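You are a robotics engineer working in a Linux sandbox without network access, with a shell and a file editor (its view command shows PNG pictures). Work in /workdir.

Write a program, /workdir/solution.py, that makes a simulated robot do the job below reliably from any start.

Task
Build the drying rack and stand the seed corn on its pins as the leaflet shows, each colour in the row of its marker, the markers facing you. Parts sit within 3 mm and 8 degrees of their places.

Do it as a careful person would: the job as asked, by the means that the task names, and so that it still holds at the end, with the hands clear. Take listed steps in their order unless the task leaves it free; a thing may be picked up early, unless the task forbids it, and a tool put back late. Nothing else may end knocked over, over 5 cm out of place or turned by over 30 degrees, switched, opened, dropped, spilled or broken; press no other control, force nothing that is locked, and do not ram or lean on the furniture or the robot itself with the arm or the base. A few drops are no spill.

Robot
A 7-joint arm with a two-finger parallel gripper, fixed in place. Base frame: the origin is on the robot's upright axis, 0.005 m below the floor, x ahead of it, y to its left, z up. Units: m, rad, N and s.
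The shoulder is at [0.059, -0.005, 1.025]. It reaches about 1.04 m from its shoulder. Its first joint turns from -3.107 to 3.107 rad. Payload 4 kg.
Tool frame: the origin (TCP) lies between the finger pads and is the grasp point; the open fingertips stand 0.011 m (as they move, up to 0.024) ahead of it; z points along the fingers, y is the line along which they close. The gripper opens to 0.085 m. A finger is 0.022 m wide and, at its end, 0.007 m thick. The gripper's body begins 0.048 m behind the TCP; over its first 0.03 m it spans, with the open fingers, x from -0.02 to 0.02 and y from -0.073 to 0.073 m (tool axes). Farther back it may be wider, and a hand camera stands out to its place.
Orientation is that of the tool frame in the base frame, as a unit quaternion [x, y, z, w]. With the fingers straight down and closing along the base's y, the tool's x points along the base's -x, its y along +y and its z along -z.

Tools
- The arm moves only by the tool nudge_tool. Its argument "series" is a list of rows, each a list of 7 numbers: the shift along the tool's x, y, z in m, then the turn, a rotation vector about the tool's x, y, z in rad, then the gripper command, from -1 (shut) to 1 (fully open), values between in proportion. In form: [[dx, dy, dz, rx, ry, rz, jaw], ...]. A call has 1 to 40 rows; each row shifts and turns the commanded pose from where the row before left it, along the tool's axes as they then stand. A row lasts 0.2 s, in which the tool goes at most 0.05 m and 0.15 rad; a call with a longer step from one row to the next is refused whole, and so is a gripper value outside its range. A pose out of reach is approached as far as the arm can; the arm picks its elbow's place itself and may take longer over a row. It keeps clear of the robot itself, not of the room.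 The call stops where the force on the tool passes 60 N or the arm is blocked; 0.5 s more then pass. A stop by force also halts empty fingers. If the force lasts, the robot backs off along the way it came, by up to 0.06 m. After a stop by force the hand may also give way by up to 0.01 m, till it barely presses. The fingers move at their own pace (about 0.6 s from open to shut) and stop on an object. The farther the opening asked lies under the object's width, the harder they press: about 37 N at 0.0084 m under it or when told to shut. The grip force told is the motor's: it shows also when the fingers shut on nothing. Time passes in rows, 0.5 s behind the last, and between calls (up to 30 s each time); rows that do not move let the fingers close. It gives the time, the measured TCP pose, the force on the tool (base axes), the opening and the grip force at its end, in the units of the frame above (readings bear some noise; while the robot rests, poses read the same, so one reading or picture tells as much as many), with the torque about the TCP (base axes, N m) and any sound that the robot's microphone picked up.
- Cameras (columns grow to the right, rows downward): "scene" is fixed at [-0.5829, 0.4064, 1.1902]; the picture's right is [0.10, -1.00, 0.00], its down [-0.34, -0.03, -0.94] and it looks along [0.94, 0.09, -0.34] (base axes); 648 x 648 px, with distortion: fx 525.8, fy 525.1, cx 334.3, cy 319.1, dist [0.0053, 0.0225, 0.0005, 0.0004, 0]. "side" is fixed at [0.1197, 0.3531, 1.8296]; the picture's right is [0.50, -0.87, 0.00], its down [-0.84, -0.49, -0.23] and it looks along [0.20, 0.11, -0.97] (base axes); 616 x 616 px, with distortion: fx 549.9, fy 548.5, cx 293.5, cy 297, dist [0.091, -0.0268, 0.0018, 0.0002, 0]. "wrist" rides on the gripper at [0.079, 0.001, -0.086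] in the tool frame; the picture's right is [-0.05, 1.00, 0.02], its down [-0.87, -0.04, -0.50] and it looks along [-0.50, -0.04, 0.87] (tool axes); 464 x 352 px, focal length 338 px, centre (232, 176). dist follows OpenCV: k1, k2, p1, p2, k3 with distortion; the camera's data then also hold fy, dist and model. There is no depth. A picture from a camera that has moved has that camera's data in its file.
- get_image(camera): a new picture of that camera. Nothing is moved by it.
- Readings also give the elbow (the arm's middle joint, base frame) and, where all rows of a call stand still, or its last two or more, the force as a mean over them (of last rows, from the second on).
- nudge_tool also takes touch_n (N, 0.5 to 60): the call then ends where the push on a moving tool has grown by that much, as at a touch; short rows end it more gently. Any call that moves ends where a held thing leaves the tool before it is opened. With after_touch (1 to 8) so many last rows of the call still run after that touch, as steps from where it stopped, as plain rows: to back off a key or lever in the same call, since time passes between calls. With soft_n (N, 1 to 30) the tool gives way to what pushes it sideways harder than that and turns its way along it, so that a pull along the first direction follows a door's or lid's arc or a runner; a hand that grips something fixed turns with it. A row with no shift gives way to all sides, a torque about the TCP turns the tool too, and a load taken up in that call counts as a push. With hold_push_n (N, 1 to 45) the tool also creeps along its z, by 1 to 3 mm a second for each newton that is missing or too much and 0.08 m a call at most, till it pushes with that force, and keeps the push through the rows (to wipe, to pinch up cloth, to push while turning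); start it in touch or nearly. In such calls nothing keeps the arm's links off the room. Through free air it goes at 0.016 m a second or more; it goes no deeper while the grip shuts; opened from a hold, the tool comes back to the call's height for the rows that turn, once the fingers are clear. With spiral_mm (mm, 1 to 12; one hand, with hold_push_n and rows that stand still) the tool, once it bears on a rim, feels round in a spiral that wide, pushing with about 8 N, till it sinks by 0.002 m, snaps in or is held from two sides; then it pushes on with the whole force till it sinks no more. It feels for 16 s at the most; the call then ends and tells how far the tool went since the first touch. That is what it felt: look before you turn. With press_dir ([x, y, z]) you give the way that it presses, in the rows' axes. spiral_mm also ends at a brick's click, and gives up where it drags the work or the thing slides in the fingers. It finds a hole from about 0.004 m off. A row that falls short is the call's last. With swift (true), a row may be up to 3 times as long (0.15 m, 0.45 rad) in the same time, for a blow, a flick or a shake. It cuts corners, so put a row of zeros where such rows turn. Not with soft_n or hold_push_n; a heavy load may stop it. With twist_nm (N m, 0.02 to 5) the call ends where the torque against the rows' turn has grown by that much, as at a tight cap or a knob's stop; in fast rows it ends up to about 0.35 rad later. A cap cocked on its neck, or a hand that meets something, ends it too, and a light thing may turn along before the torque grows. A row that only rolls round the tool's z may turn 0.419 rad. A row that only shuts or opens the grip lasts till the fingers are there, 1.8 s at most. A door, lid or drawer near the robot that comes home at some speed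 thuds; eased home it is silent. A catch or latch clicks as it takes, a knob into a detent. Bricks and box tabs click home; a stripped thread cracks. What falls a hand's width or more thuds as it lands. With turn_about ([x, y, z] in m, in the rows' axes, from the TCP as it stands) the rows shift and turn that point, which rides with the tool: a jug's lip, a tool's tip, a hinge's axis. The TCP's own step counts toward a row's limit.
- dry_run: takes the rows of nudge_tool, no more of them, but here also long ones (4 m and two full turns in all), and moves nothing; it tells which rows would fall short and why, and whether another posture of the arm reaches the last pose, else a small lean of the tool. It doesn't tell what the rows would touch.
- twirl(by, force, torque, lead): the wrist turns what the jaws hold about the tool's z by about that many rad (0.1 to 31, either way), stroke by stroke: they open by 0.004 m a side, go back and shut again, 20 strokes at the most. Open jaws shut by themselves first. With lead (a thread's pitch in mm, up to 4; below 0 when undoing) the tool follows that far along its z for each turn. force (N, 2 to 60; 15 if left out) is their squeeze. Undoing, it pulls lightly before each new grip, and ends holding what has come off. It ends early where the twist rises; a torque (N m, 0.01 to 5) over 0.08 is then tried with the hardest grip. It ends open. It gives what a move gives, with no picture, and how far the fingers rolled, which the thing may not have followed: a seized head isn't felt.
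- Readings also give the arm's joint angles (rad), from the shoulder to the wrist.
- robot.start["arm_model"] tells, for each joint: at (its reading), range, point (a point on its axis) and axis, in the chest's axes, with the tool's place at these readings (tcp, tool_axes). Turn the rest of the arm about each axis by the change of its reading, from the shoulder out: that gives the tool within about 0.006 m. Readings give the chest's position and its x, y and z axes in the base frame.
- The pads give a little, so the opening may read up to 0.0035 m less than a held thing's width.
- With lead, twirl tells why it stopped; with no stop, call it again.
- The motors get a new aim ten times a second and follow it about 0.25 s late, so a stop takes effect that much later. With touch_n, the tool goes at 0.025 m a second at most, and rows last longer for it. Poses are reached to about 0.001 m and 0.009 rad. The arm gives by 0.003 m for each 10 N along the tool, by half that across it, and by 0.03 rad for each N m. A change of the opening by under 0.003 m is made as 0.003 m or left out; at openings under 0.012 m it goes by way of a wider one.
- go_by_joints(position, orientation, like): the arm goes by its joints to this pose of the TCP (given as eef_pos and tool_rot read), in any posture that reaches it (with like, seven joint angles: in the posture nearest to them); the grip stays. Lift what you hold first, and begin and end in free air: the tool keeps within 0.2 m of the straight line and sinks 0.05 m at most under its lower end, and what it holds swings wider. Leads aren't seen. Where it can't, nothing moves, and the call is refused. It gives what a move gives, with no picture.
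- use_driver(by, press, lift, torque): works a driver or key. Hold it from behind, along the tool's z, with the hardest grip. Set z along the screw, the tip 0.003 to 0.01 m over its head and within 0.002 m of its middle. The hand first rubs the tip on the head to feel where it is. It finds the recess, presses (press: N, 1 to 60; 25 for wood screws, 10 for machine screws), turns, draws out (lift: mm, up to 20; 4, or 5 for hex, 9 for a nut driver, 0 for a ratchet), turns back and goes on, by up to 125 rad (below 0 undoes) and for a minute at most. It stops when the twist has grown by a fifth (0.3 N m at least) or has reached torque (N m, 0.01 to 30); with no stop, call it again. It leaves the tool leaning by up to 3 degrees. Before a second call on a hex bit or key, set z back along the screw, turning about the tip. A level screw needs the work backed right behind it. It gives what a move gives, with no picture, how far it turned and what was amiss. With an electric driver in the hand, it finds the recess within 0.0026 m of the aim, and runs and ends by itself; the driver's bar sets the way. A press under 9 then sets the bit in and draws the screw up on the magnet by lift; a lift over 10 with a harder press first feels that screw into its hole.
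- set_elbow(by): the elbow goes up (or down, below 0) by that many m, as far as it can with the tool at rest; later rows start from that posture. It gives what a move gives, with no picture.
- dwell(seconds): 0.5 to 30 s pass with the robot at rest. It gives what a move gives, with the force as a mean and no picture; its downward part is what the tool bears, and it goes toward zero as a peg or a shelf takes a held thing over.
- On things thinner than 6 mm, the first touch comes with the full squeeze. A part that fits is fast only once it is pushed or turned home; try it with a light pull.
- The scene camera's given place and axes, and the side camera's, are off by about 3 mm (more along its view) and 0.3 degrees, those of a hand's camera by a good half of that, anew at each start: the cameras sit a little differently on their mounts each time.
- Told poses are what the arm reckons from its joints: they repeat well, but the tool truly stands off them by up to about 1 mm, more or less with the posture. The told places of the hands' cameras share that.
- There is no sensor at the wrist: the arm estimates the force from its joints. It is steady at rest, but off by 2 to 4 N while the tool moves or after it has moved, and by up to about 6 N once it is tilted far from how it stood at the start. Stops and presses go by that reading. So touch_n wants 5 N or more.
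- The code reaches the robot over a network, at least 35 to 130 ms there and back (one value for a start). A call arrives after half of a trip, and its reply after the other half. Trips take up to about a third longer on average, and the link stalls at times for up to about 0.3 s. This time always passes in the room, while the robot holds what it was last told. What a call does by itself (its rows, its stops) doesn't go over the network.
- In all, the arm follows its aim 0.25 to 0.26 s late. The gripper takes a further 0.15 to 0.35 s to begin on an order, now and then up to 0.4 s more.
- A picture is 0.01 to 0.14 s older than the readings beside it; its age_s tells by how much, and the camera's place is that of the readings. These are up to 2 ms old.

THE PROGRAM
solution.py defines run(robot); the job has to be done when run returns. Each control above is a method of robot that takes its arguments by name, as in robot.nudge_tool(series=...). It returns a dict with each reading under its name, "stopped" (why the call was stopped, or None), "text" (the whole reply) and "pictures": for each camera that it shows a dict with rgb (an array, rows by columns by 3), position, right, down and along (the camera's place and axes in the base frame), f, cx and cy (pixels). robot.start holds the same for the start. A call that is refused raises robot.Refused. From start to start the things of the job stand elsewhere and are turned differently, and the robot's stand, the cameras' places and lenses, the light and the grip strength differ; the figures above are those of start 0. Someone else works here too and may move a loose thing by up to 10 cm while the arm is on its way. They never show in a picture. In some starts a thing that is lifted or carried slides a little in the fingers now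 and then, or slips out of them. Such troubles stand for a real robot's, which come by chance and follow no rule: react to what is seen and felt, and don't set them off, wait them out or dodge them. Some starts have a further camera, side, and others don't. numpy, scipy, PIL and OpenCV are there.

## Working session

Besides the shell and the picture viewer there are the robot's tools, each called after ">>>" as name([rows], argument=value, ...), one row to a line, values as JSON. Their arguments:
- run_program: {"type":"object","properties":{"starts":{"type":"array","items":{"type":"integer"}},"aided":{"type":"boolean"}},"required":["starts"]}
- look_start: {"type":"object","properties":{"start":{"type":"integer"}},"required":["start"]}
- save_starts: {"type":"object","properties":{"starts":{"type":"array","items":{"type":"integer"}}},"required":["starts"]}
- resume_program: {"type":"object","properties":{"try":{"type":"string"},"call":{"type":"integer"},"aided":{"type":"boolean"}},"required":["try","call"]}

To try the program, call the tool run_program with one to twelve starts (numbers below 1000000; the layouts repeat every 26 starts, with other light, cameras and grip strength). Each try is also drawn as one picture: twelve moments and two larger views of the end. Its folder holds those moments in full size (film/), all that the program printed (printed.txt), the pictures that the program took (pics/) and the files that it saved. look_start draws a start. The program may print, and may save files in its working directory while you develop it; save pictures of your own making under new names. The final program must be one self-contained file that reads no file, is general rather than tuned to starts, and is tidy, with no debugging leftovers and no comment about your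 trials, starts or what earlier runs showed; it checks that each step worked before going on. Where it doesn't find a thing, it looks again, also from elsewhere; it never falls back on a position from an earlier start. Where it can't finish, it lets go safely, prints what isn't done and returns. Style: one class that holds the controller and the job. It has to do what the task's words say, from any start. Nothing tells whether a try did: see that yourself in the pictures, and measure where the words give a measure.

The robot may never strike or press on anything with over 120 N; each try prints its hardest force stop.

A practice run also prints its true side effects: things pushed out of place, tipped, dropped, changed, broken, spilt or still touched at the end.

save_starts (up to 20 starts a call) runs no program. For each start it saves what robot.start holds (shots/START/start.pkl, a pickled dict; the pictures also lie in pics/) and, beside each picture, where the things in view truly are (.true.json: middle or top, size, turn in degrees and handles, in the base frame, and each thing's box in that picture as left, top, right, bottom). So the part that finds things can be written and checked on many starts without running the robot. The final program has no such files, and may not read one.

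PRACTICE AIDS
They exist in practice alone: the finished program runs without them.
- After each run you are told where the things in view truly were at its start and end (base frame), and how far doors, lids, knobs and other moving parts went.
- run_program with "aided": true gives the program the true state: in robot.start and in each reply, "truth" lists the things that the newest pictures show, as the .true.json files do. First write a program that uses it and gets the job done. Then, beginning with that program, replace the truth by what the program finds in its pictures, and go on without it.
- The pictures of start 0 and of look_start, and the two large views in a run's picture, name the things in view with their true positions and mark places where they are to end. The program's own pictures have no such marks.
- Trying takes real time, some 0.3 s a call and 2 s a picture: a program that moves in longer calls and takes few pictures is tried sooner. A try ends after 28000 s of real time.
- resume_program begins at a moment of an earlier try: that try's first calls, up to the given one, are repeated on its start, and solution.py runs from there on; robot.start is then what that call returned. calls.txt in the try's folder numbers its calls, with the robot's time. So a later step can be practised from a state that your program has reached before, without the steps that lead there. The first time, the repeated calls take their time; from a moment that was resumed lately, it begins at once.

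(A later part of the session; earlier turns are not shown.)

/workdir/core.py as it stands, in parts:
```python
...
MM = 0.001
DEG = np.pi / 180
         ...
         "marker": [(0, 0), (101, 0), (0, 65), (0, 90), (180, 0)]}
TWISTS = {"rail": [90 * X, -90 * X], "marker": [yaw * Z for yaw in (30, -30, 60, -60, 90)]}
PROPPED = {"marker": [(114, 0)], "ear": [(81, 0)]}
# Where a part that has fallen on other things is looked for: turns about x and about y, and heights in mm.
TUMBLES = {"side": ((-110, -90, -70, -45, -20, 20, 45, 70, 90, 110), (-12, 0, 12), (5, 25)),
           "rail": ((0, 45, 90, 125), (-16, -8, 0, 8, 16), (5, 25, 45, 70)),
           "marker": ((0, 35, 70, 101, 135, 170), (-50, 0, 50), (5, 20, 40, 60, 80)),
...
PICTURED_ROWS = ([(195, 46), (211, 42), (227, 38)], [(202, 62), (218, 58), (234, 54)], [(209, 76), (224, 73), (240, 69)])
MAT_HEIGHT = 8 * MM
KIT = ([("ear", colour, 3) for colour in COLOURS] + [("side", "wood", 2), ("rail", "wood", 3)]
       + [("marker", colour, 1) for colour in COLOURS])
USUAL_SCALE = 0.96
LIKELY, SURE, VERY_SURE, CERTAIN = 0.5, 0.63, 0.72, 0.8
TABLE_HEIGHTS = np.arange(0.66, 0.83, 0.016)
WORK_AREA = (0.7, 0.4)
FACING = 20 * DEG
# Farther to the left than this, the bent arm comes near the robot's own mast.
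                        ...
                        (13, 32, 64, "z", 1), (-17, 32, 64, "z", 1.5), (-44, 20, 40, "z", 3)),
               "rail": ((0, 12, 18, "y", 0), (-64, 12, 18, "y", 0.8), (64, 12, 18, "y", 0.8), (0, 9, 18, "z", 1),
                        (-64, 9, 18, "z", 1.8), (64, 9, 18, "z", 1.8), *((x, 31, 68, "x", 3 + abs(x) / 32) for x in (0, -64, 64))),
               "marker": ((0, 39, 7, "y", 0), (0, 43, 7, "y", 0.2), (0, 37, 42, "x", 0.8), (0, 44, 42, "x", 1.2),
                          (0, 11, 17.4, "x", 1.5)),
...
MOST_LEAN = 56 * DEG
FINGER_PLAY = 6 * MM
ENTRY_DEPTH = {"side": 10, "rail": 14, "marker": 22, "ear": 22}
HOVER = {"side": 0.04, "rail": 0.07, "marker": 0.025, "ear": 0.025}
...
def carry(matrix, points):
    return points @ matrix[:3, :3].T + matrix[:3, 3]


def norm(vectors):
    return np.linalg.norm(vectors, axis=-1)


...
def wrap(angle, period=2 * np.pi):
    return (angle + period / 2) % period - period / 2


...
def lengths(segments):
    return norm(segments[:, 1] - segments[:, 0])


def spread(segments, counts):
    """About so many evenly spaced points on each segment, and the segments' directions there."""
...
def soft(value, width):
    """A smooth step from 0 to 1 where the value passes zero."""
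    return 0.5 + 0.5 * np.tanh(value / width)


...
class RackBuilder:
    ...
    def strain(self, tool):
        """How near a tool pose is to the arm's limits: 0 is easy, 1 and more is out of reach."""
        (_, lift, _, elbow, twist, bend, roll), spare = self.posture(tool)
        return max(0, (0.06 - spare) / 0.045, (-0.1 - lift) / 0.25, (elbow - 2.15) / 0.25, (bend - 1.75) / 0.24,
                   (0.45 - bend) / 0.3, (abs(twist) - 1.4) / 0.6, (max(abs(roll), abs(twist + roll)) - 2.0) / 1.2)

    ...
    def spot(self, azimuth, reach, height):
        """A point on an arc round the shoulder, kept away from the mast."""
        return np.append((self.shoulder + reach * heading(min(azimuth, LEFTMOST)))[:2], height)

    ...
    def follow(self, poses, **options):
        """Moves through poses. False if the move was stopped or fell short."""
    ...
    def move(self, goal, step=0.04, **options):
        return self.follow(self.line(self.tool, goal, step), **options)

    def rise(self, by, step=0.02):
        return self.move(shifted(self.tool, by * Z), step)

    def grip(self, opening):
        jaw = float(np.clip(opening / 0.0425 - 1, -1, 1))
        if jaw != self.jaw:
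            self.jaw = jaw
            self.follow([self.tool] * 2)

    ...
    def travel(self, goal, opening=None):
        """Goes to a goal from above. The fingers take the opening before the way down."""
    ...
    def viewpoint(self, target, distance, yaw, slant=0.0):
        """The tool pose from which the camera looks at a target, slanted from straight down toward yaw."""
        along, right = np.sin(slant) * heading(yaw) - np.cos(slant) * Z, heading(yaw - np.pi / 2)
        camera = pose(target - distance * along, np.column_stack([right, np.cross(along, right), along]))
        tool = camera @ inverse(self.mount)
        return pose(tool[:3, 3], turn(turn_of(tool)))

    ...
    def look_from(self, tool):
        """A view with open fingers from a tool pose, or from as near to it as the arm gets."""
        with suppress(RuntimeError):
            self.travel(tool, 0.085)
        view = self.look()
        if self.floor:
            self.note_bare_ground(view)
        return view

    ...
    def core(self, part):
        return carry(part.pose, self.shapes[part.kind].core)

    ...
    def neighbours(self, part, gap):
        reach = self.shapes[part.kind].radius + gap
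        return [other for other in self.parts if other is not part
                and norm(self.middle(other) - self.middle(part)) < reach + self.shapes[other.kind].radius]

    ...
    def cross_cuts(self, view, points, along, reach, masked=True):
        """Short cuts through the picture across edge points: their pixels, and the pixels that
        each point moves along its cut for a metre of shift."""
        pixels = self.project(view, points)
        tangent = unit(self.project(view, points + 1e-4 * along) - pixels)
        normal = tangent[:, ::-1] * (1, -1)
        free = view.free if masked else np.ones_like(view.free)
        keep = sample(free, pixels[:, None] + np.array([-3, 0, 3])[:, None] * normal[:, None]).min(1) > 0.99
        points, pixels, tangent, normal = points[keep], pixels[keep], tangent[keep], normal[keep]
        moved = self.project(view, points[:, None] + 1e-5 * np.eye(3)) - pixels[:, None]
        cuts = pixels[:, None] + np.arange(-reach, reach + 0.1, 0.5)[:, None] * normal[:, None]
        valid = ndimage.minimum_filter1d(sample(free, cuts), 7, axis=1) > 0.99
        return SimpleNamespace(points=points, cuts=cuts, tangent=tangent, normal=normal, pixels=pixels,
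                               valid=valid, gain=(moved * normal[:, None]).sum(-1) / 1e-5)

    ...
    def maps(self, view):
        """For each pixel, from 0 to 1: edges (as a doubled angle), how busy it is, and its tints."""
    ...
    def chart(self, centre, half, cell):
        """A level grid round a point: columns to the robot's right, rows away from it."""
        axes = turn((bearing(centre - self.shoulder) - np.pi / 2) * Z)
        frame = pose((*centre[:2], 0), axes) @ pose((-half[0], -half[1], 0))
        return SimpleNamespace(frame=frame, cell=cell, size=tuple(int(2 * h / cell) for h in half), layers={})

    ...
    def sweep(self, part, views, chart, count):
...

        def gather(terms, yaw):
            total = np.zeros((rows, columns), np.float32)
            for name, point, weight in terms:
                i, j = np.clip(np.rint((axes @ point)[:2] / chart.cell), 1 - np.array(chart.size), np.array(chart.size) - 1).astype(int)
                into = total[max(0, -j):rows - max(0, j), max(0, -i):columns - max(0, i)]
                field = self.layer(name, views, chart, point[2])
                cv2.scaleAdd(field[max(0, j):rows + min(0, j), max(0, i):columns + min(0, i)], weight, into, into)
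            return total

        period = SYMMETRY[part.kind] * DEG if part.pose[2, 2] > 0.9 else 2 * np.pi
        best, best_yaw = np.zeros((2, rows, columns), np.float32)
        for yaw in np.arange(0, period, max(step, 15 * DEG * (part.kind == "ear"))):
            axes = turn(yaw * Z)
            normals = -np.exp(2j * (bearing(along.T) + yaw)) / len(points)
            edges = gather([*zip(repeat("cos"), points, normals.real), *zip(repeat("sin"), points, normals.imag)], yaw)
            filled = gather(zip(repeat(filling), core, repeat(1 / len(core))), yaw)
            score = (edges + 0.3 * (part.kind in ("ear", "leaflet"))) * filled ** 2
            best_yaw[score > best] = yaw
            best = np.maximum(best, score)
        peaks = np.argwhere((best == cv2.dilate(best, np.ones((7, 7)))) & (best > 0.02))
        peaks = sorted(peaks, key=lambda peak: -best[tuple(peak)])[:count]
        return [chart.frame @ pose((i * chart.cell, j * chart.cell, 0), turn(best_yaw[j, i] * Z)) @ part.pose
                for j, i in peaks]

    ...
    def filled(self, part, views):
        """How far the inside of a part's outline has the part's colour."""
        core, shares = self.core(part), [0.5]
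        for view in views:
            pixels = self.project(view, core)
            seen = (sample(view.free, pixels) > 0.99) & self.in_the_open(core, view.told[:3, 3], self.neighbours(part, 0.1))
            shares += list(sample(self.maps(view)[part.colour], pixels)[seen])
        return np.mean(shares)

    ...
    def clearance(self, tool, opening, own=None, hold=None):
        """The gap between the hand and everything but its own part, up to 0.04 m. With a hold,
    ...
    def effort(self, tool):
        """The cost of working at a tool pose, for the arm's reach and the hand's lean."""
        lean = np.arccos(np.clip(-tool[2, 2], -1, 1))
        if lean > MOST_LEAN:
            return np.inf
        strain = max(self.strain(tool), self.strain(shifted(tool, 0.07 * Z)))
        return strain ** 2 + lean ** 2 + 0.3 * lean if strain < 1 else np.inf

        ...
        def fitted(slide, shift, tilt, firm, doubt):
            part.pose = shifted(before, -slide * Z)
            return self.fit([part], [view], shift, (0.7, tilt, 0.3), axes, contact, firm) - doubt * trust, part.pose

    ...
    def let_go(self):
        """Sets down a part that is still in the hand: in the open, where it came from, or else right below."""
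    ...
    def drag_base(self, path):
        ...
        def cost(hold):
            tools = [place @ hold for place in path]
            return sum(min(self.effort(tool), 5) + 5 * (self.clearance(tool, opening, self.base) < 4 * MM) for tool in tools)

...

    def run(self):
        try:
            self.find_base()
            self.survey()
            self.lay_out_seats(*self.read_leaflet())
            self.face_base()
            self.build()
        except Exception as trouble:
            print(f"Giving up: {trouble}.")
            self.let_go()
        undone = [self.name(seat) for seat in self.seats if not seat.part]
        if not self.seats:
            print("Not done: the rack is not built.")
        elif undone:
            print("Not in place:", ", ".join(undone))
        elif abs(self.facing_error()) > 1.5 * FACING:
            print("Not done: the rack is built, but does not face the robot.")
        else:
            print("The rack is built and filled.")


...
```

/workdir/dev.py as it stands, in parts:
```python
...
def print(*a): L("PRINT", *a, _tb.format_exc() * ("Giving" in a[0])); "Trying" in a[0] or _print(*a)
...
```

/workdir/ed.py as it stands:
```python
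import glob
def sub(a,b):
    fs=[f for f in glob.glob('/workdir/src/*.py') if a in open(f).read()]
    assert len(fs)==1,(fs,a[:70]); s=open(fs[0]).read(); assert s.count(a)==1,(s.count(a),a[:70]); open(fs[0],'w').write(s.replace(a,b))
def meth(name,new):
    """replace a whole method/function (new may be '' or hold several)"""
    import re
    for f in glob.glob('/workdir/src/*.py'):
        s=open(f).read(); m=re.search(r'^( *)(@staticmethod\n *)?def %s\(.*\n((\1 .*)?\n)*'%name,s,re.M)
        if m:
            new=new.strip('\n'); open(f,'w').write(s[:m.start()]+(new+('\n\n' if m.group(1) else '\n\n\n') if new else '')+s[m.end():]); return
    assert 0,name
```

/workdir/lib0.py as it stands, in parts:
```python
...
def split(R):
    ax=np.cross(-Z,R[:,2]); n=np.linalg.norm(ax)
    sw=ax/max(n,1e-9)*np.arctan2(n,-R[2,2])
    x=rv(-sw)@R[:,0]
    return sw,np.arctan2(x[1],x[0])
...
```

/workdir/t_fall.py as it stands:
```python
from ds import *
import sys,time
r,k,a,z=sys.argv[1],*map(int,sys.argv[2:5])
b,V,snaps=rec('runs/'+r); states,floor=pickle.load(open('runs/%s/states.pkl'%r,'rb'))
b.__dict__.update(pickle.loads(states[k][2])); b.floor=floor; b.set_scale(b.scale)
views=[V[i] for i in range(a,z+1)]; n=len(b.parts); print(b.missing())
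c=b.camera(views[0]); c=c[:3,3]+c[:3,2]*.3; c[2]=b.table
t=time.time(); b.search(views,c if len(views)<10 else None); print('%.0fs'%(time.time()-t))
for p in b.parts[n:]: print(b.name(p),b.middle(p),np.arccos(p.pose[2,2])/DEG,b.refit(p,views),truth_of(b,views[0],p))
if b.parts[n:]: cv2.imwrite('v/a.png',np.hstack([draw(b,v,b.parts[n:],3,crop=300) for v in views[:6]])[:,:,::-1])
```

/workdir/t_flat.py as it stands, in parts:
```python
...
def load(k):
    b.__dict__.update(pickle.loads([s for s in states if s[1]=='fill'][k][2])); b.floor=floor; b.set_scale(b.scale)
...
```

View /workdir/v/a.png

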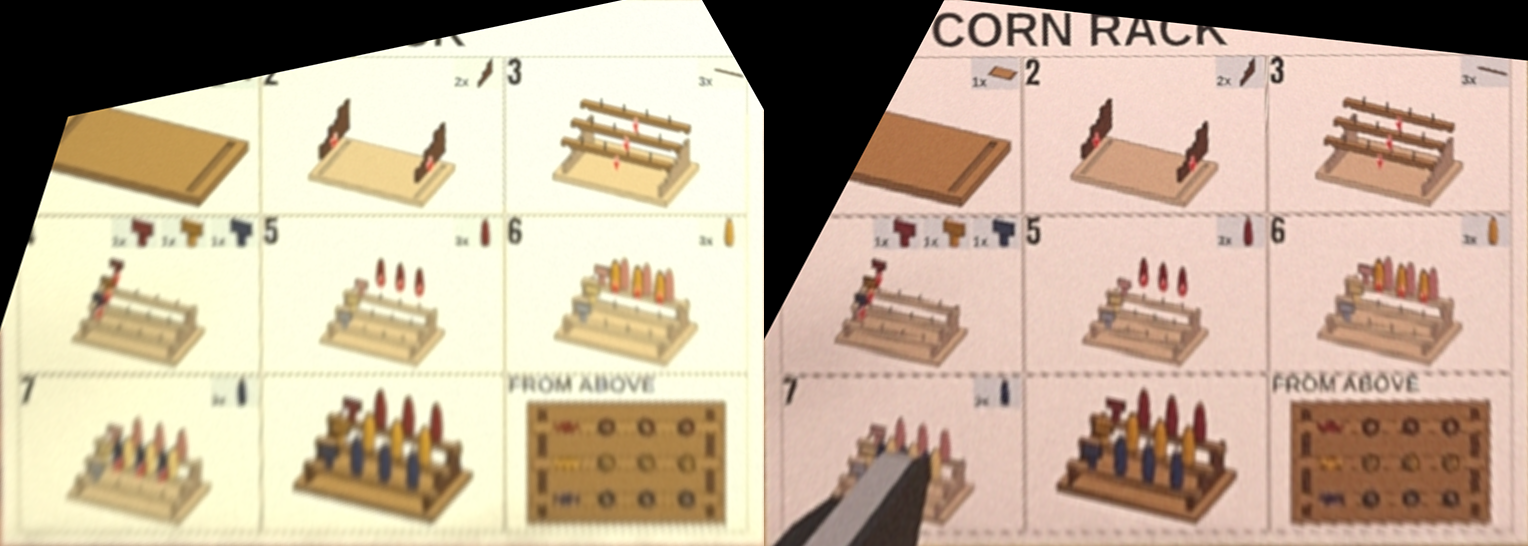

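```bash
cd /workdir && cat > t_moves.py <<'E'
import pickle,glob,numpy as np,os,re
np.set_printoptions(precision=0,suppress=True,linewidth=200)
n=0
for r in sorted(glob.glob('runs/0[12]*')):
    if not os.path.exists(r+'/rec.pkl') or not os.path.exists(r+'/log.txt'): continue
    try: meta,_=pickle.load(open(r+'/rec.pkl','rb'))
    except Exception: continue
    log=open(r+'/log.txt').read(); n+=1
    last=None
    for i,(p,tool,op,truth,k) in enumerate(meta):
        b=[t for t in truth or [] if 'base' in t['name']]
        if not b: continue
        b=b[0]
        if last is not None:
            d=np.subtract(b['centre'],last[0]['centre'])*1e3
            if np.linalg.norm(d)>22 and not (op<.025 or last[1]<.025 and last[1]>.018): print(r[5:],'v',i,'call',k,'base moved',d,'dyaw',b['yaw']-last[0]['yaw'],'op %.0f'%(op*1e3))
        last=(b,op)
    g=re.findall(r'^(\d+) .*Trying again: (.* no longer .*)',log,re.M)
    if g: print('   ',r[5:],[(a,b[4:].split(' is ')[0]) for a,b in g][:5])
print(n)
E
python3 t_moves.py
```

```text
    010_start27 [('523', 'blue ear'), ('538', 'blue ear'), ('553', 'blue ear'), ('571', 'blue ear'), ('586', 'blue ear')]
    010_start35 [('820', 'rack')]
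    011_start38 [('96', 'base'), ('427', 'blue marker')]
    011_start47 [('717', 'blue ear')]
    012_start35 [('109', 'base')]
    015_start57 [('70', 'base'), ('538', 'rail'), ('603', 'rail'), ('668', 'rail'), ('715', 'rail')]
    018_start62 [('383', 'rail')]
    018_start67 [('69', 'base')]
020_start59 v 40 call 108 base moved [-16. -16.   0.] dyaw -9.0 op 85
81
```

```bash
cd /workdir && cat mk.py && python3 mk.py final && cat > lint.py <<'E'
import ast,re,collections
s=open('solution.py').read(); t=ast.parse(s)
for i,l in enumerate(s.split('\n'),1):
    if len(l)>120 or l!=l.rstrip(): print(i,len(l),l.strip())
W=collections.Counter(re.findall(r'\w+',s))
for n in ast.walk(t):
    if isinstance(n,ast.FunctionDef):
        if W[n.name]<2 and n.name!='__init__': print('unused def',n.name)
        st={m.id for m in ast.walk(n) if isinstance(m,ast.Name) and isinstance(m.ctx,ast.Store)}|{a.arg for a in n.args.args}
        ld={m.id for m in ast.walk(n) if isinstance(m,ast.Name) and isinstance(m.ctx,ast.Load)}
        if st-ld-{'_'}: print('unused in',n.name,st-ld-{'_'})
    if isinstance(n,ast.Name) and W[n.id]<2 and isinstance(n.ctx,ast.Store): print('unused name',n.id)
    if isinstance(n,ast.alias) and W[n.asname or n.name]<2: print('unused import',n.name)
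A=collections.defaultdict(set)
for n in ast.walk(t):
    if isinstance(n,ast.Attribute): A[n.attr].add(type(n.ctx).__name__)
print('store-only attrs',[a for a,c in A.items() if c=={'Store'}])
print('ns keys unused',{k.arg for n in ast.walk(t) if isinstance(n,ast.Call) and getattr(n.func,'id','')=='SimpleNamespace' for k in n.keywords if 'Load' not in A[k.arg]})
print(len(s.split('\n')),'lines')
E
python3 lint.py
```

```text
import glob,sys
def source(): return ''.join(open(f).read() for f in sorted(glob.glob('/workdir/src/*.py')))
if __name__=='__main__':
    s=source(); open('/workdir/core.py','w').write(s)
    if len(sys.argv)>1:
        if sys.argv[1]!='final':
            for f in sys.argv[1:]: s+='\n\n'+open(f).read()
        open('/workdir/solution.py','w').write(s)
50 121 PICTURED_ROWS = ([(195, 46), (211, 42), (227, 38)], [(202, 62), (218, 58), (234, 54)], [(209, 76), (224, 73), (240, 69)])
66 131 (-64, 9, 18, "z", 1.8), (64, 9, 18, "z", 1.8), *((x, 31, 68, "x", 3 + abs(x) / 32) for x in (0, -64, 64))),
394 122 choices = {change: self.viewpoint(target, distance, yaw, slant + change) for change in np.arange(-0.6, 0.7, 0.15)}
395 122 change = min(choices, key=lambda c: abs(c) + self.strain(choices[c]) + (self.clearance(choices[c], 0.085) < 0.02))
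623 121 view.maps[colour] = soft(leeway - abs(wrap(hue - own_hue, 360)), 6) * soft(depth / least_depth - 1, 0.25)
725 123 cut = self.cross_cuts(view, *spread(carry(view.tool, segments), lengths(segments) / (2 * MM)), reach, masked=False)
802 136 i, j = np.clip(np.rint((axes @ point)[:2] / chart.cell), 1 - np.array(chart.size), np.array(chart.size) - 1).astype(int)
882 124 seen = (sample(view.free, pixels) > 0.99) & self.in_the_open(core, view.told[:3, 3], self.neighbours(part, 0.1))
1416 121 slid = [fitted(slide, (0.5, 0.4, 6), 1, 1, 0.6) for slide in (0, 0.014, 0.028)[:3 if part.kind == "side" else 1]]
1444 121 if self.move(tool(4, 0.4 * depth, 5), 2 * MM, touch_n=8) or (self.held.pose @ corner - goal)[2, 3] < 0.6 * depth:
1446 121 self.follow([tool(-1.5 * (tilt > 0), 0.4 * depth, tilt) for tilt in (4, 3, 2, 1.3, 0.7, 0.2, 0)], touch_n=12)
1600 125 return sum(min(self.effort(tool), 5) + 5 * (self.clearance(tool, opening, self.base) < 4 * MM) for tool in tools)
unused in gather {'yaw'}
store-only attrs []
ns keys unused {'pixels'}
1755 lines
```

```bash
cd /workdir && export OMP_NUM_THREADS=1 && cat > e.py <<'E'
from ed import *
sub('''PICTURED_ROWS = ([(195, 46), (211, 42), (227, 38)], [(202, 62), (218, 58), (234, 54)], [(209, 76), (224, 73), (240, 69)])''',
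'''PICTURED_ROWS = ([(195, 46), (211, 42), (227, 38)],
                 [(202, 62), (218, 58), (234, 54)],
                 [(209, 76), (224, 73), (240, 69)])''')
sub('''(64, 12, 18, "y", 0.8), (0, 9, 18, "z", 1),
                        (-64, 9, 18, "z", 1.8), (64, 9, 18, "z", 1.8), *((x, 31, 68, "x", 3 + abs(x) / 32) for x in (0, -64, 64))),''',
'''(64, 12, 18, "y", 0.8),
                        (0, 9, 18, "z", 1), (-64, 9, 18, "z", 1.8), (64, 9, 18, "z", 1.8),
                        (0, 31, 68, "x", 3), (-64, 31, 68, "x", 5), (64, 31, 68, "x", 5)),''')
sub('''        choices = {change: self.viewpoint(target, distance, yaw, slant + change) for change in np.arange(-0.6, 0.7, 0.15)}
        change = min(choices, key=lambda c: abs(c) + self.strain(choices[c]) + (self.clearance(choices[c], 0.085) < 0.02))
        return self.look_from(choices[change])''','''
        def cost(change):
            tool = self.viewpoint(target, distance, yaw, slant + change)
            return abs(change) + self.strain(tool) + (self.clearance(tool, FULLY_OPEN) < 0.02)

        change = min(np.arange(-0.6, 0.7, 0.15), key=cost)
        return self.look_from(self.viewpoint(target, distance, yaw, slant + change))''')
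sub("self.travel(tool, 0.085)","self.travel(tool, FULLY_OPEN)")
sub("np.clip(opening / 0.0425 - 1, -1, 1)","np.clip(2 * opening / FULLY_OPEN - 1, -1, 1)")
sub("FINGER_PLAY = 6 * MM\n","FINGER_PLAY, FULLY_OPEN = 6 * MM, 85 * MM\n")
sub('''                view.maps[colour] = soft(leeway - abs(wrap(hue - own_hue, 360)), 6) * soft(depth / least_depth - 1, 0.25)''',
'''                alike = soft(leeway - abs(wrap(hue - own_hue, 360)), 6)
                view.maps[colour] = alike * soft(depth / least_depth - 1, 0.25)''')
sub('''        cut = self.cross_cuts(view, *spread(carry(view.tool, segments), lengths(segments) / (2 * MM)), reach, masked=False)''',
'''        points, along = spread(carry(view.tool, segments), lengths(segments) / (2 * MM))
        cut = self.cross_cuts(view, points, along, reach, masked=False)''')
sub('''normal=normal, pixels=pixels,
                               valid=valid, gain=''','''normal=normal, valid=valid,
                               gain=''')
sub('''        def gather(terms, yaw):
            total = np.zeros((rows, columns), np.float32)''','''        def gather(terms, axes):
            total, farthest = np.zeros((rows, columns), np.float32), np.array(chart.size) - 1''')
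sub("1 - np.array(chart.size), np.array(chart.size) - 1).astype(int)","-farthest, farthest).astype(int)")
sub("points, normals.imag)], yaw)","points, normals.imag)], axes)")
sub("repeat(1 / len(core))), yaw)","repeat(1 / len(core))), axes)")
sub('''        core, shares = self.core(part), [0.5]''','''        core, others, shares = self.core(part), self.neighbours(part, 0.1), [0.5]''')
sub("view.told[:3, 3], self.neighbours(part, 0.1))","view.told[:3, 3], others)")
sub('''        slid = [fitted(slide, (0.5, 0.4, 6), 1, 1, 0.6) for slide in (0, 0.014, 0.028)[:3 if part.kind == "side" else 1]]''',
'''        slides = (0, 0.014, 0.028) if part.kind == "side" else (0,)
        slid = [fitted(slide, (0.5, 0.4, 6), 1, 1, 0.6) for slide in slides]''')
sub('''        if self.move(tool(4, 0.4 * depth, 5), 2 * MM, touch_n=8) or (self.held.pose @ corner - goal)[2, 3] < 0.6 * depth:
            self.move(tool(-1.2, 0.4 * depth, 5), 1.5 * MM, touch_n=12)
            self.follow([tool(-1.5 * (tilt > 0), 0.4 * depth, tilt) for tilt in (4, 3, 2, 1.3, 0.7, 0.2, 0)], touch_n=12)''',
'''        unhindered = self.move(tool(4, 0.4 * depth, 5), 2 * MM, touch_n=8)
        if unhindered or (self.held.pose @ corner - goal)[2, 3] < 0.6 * depth:
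            self.move(tool(-1.2, 0.4 * depth, 5), 1.5 * MM, touch_n=12)
            swing = [tool(-1.5 * (tilt > 0), 0.4 * depth, tilt) for tilt in (4, 3, 2, 1.3, 0.7, 0.2, 0)]
            self.follow(swing, touch_n=12)''')
sub('''            tools = [place @ hold for place in path]
            return sum(min(self.effort(tool), 5) + 5 * (self.clearance(tool, opening, self.base) < 4 * MM) for tool in tools)''',
'''            return sum(min(self.effort(tool), 5) + 5 * (self.clearance(tool, opening, self.base) < 4 * MM)
                       for tool in (place @ hold for place in path))''')
sub('''    def run(self):
        try:''','''    def give_up(self, trouble):
        """Sets down what the hand holds and takes the hand clear."""
        print(f"Giving up: {trouble}.")
        with suppress(RuntimeError, self.robot.Refused):
            self.let_go()
            self.grip(self.opening + 3 * MM)
            self.rise(0.08)

    def run(self):
        try:''')
sub('''        except Exception as trouble:
            print(f"Giving up: {trouble}.")
            self.let_go()
''','''        except Exception as trouble:
            self.give_up(trouble)
''')
sub('''TWISTS = {"rail": [90 * X, -90 * X], "marker": [yaw * Z for yaw in (30, -30, 60, -60, 90)]}
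PROPPED = {"marker": [(114, 0)], "ear": [(81, 0)]}
''','''PROPPED = {"marker": [(114, 0)], "ear": [(81, 0)]}
# Turns, as rotation vectors in degrees, that a part can make on the spot.
TWISTS = {"rail": [90 * X, -90 * X], "marker": [yaw * Z for yaw in (30, -30, 60, -60, 90)]}
''')
sub('''MAT_HEIGHT = 8 * MM
KIT =''','''
MAT_HEIGHT = 8 * MM
KIT =''')
sub('''LIKELY, SURE,''','''# How well the pictures bear out a fitted shape, from 0 to 1.
LIKELY, SURE,''')
sub('''TABLE_HEIGHTS = np''','''# The heights at which the table is looked for, and half the size of the area searched round the base.
TABLE_HEIGHTS = np''')
sub('''FACING = 20 * DEG''','''# A base that is turned from the robot by more than this is turned to face it.
FACING = 20 * DEG''')
sub('''ENTRY_DEPTH = {''','''# How deep a part goes into its joint in mm, and from how high above that it is aimed in m.
ENTRY_DEPTH = {''')
E
python3 e.py && python3 mk.py final && python3 lint.py && python3 t_fall.py 020_start65 40 132 149 | cut -c1-80
```

```text
store-only attrs []
ns keys unused set()
1780 lines
[('marker', 'blue', 1)]
18s
blue marker [0.5  0.14 0.78] 157.95384019667947 0.6720986086922296 {'name': 'blu
```

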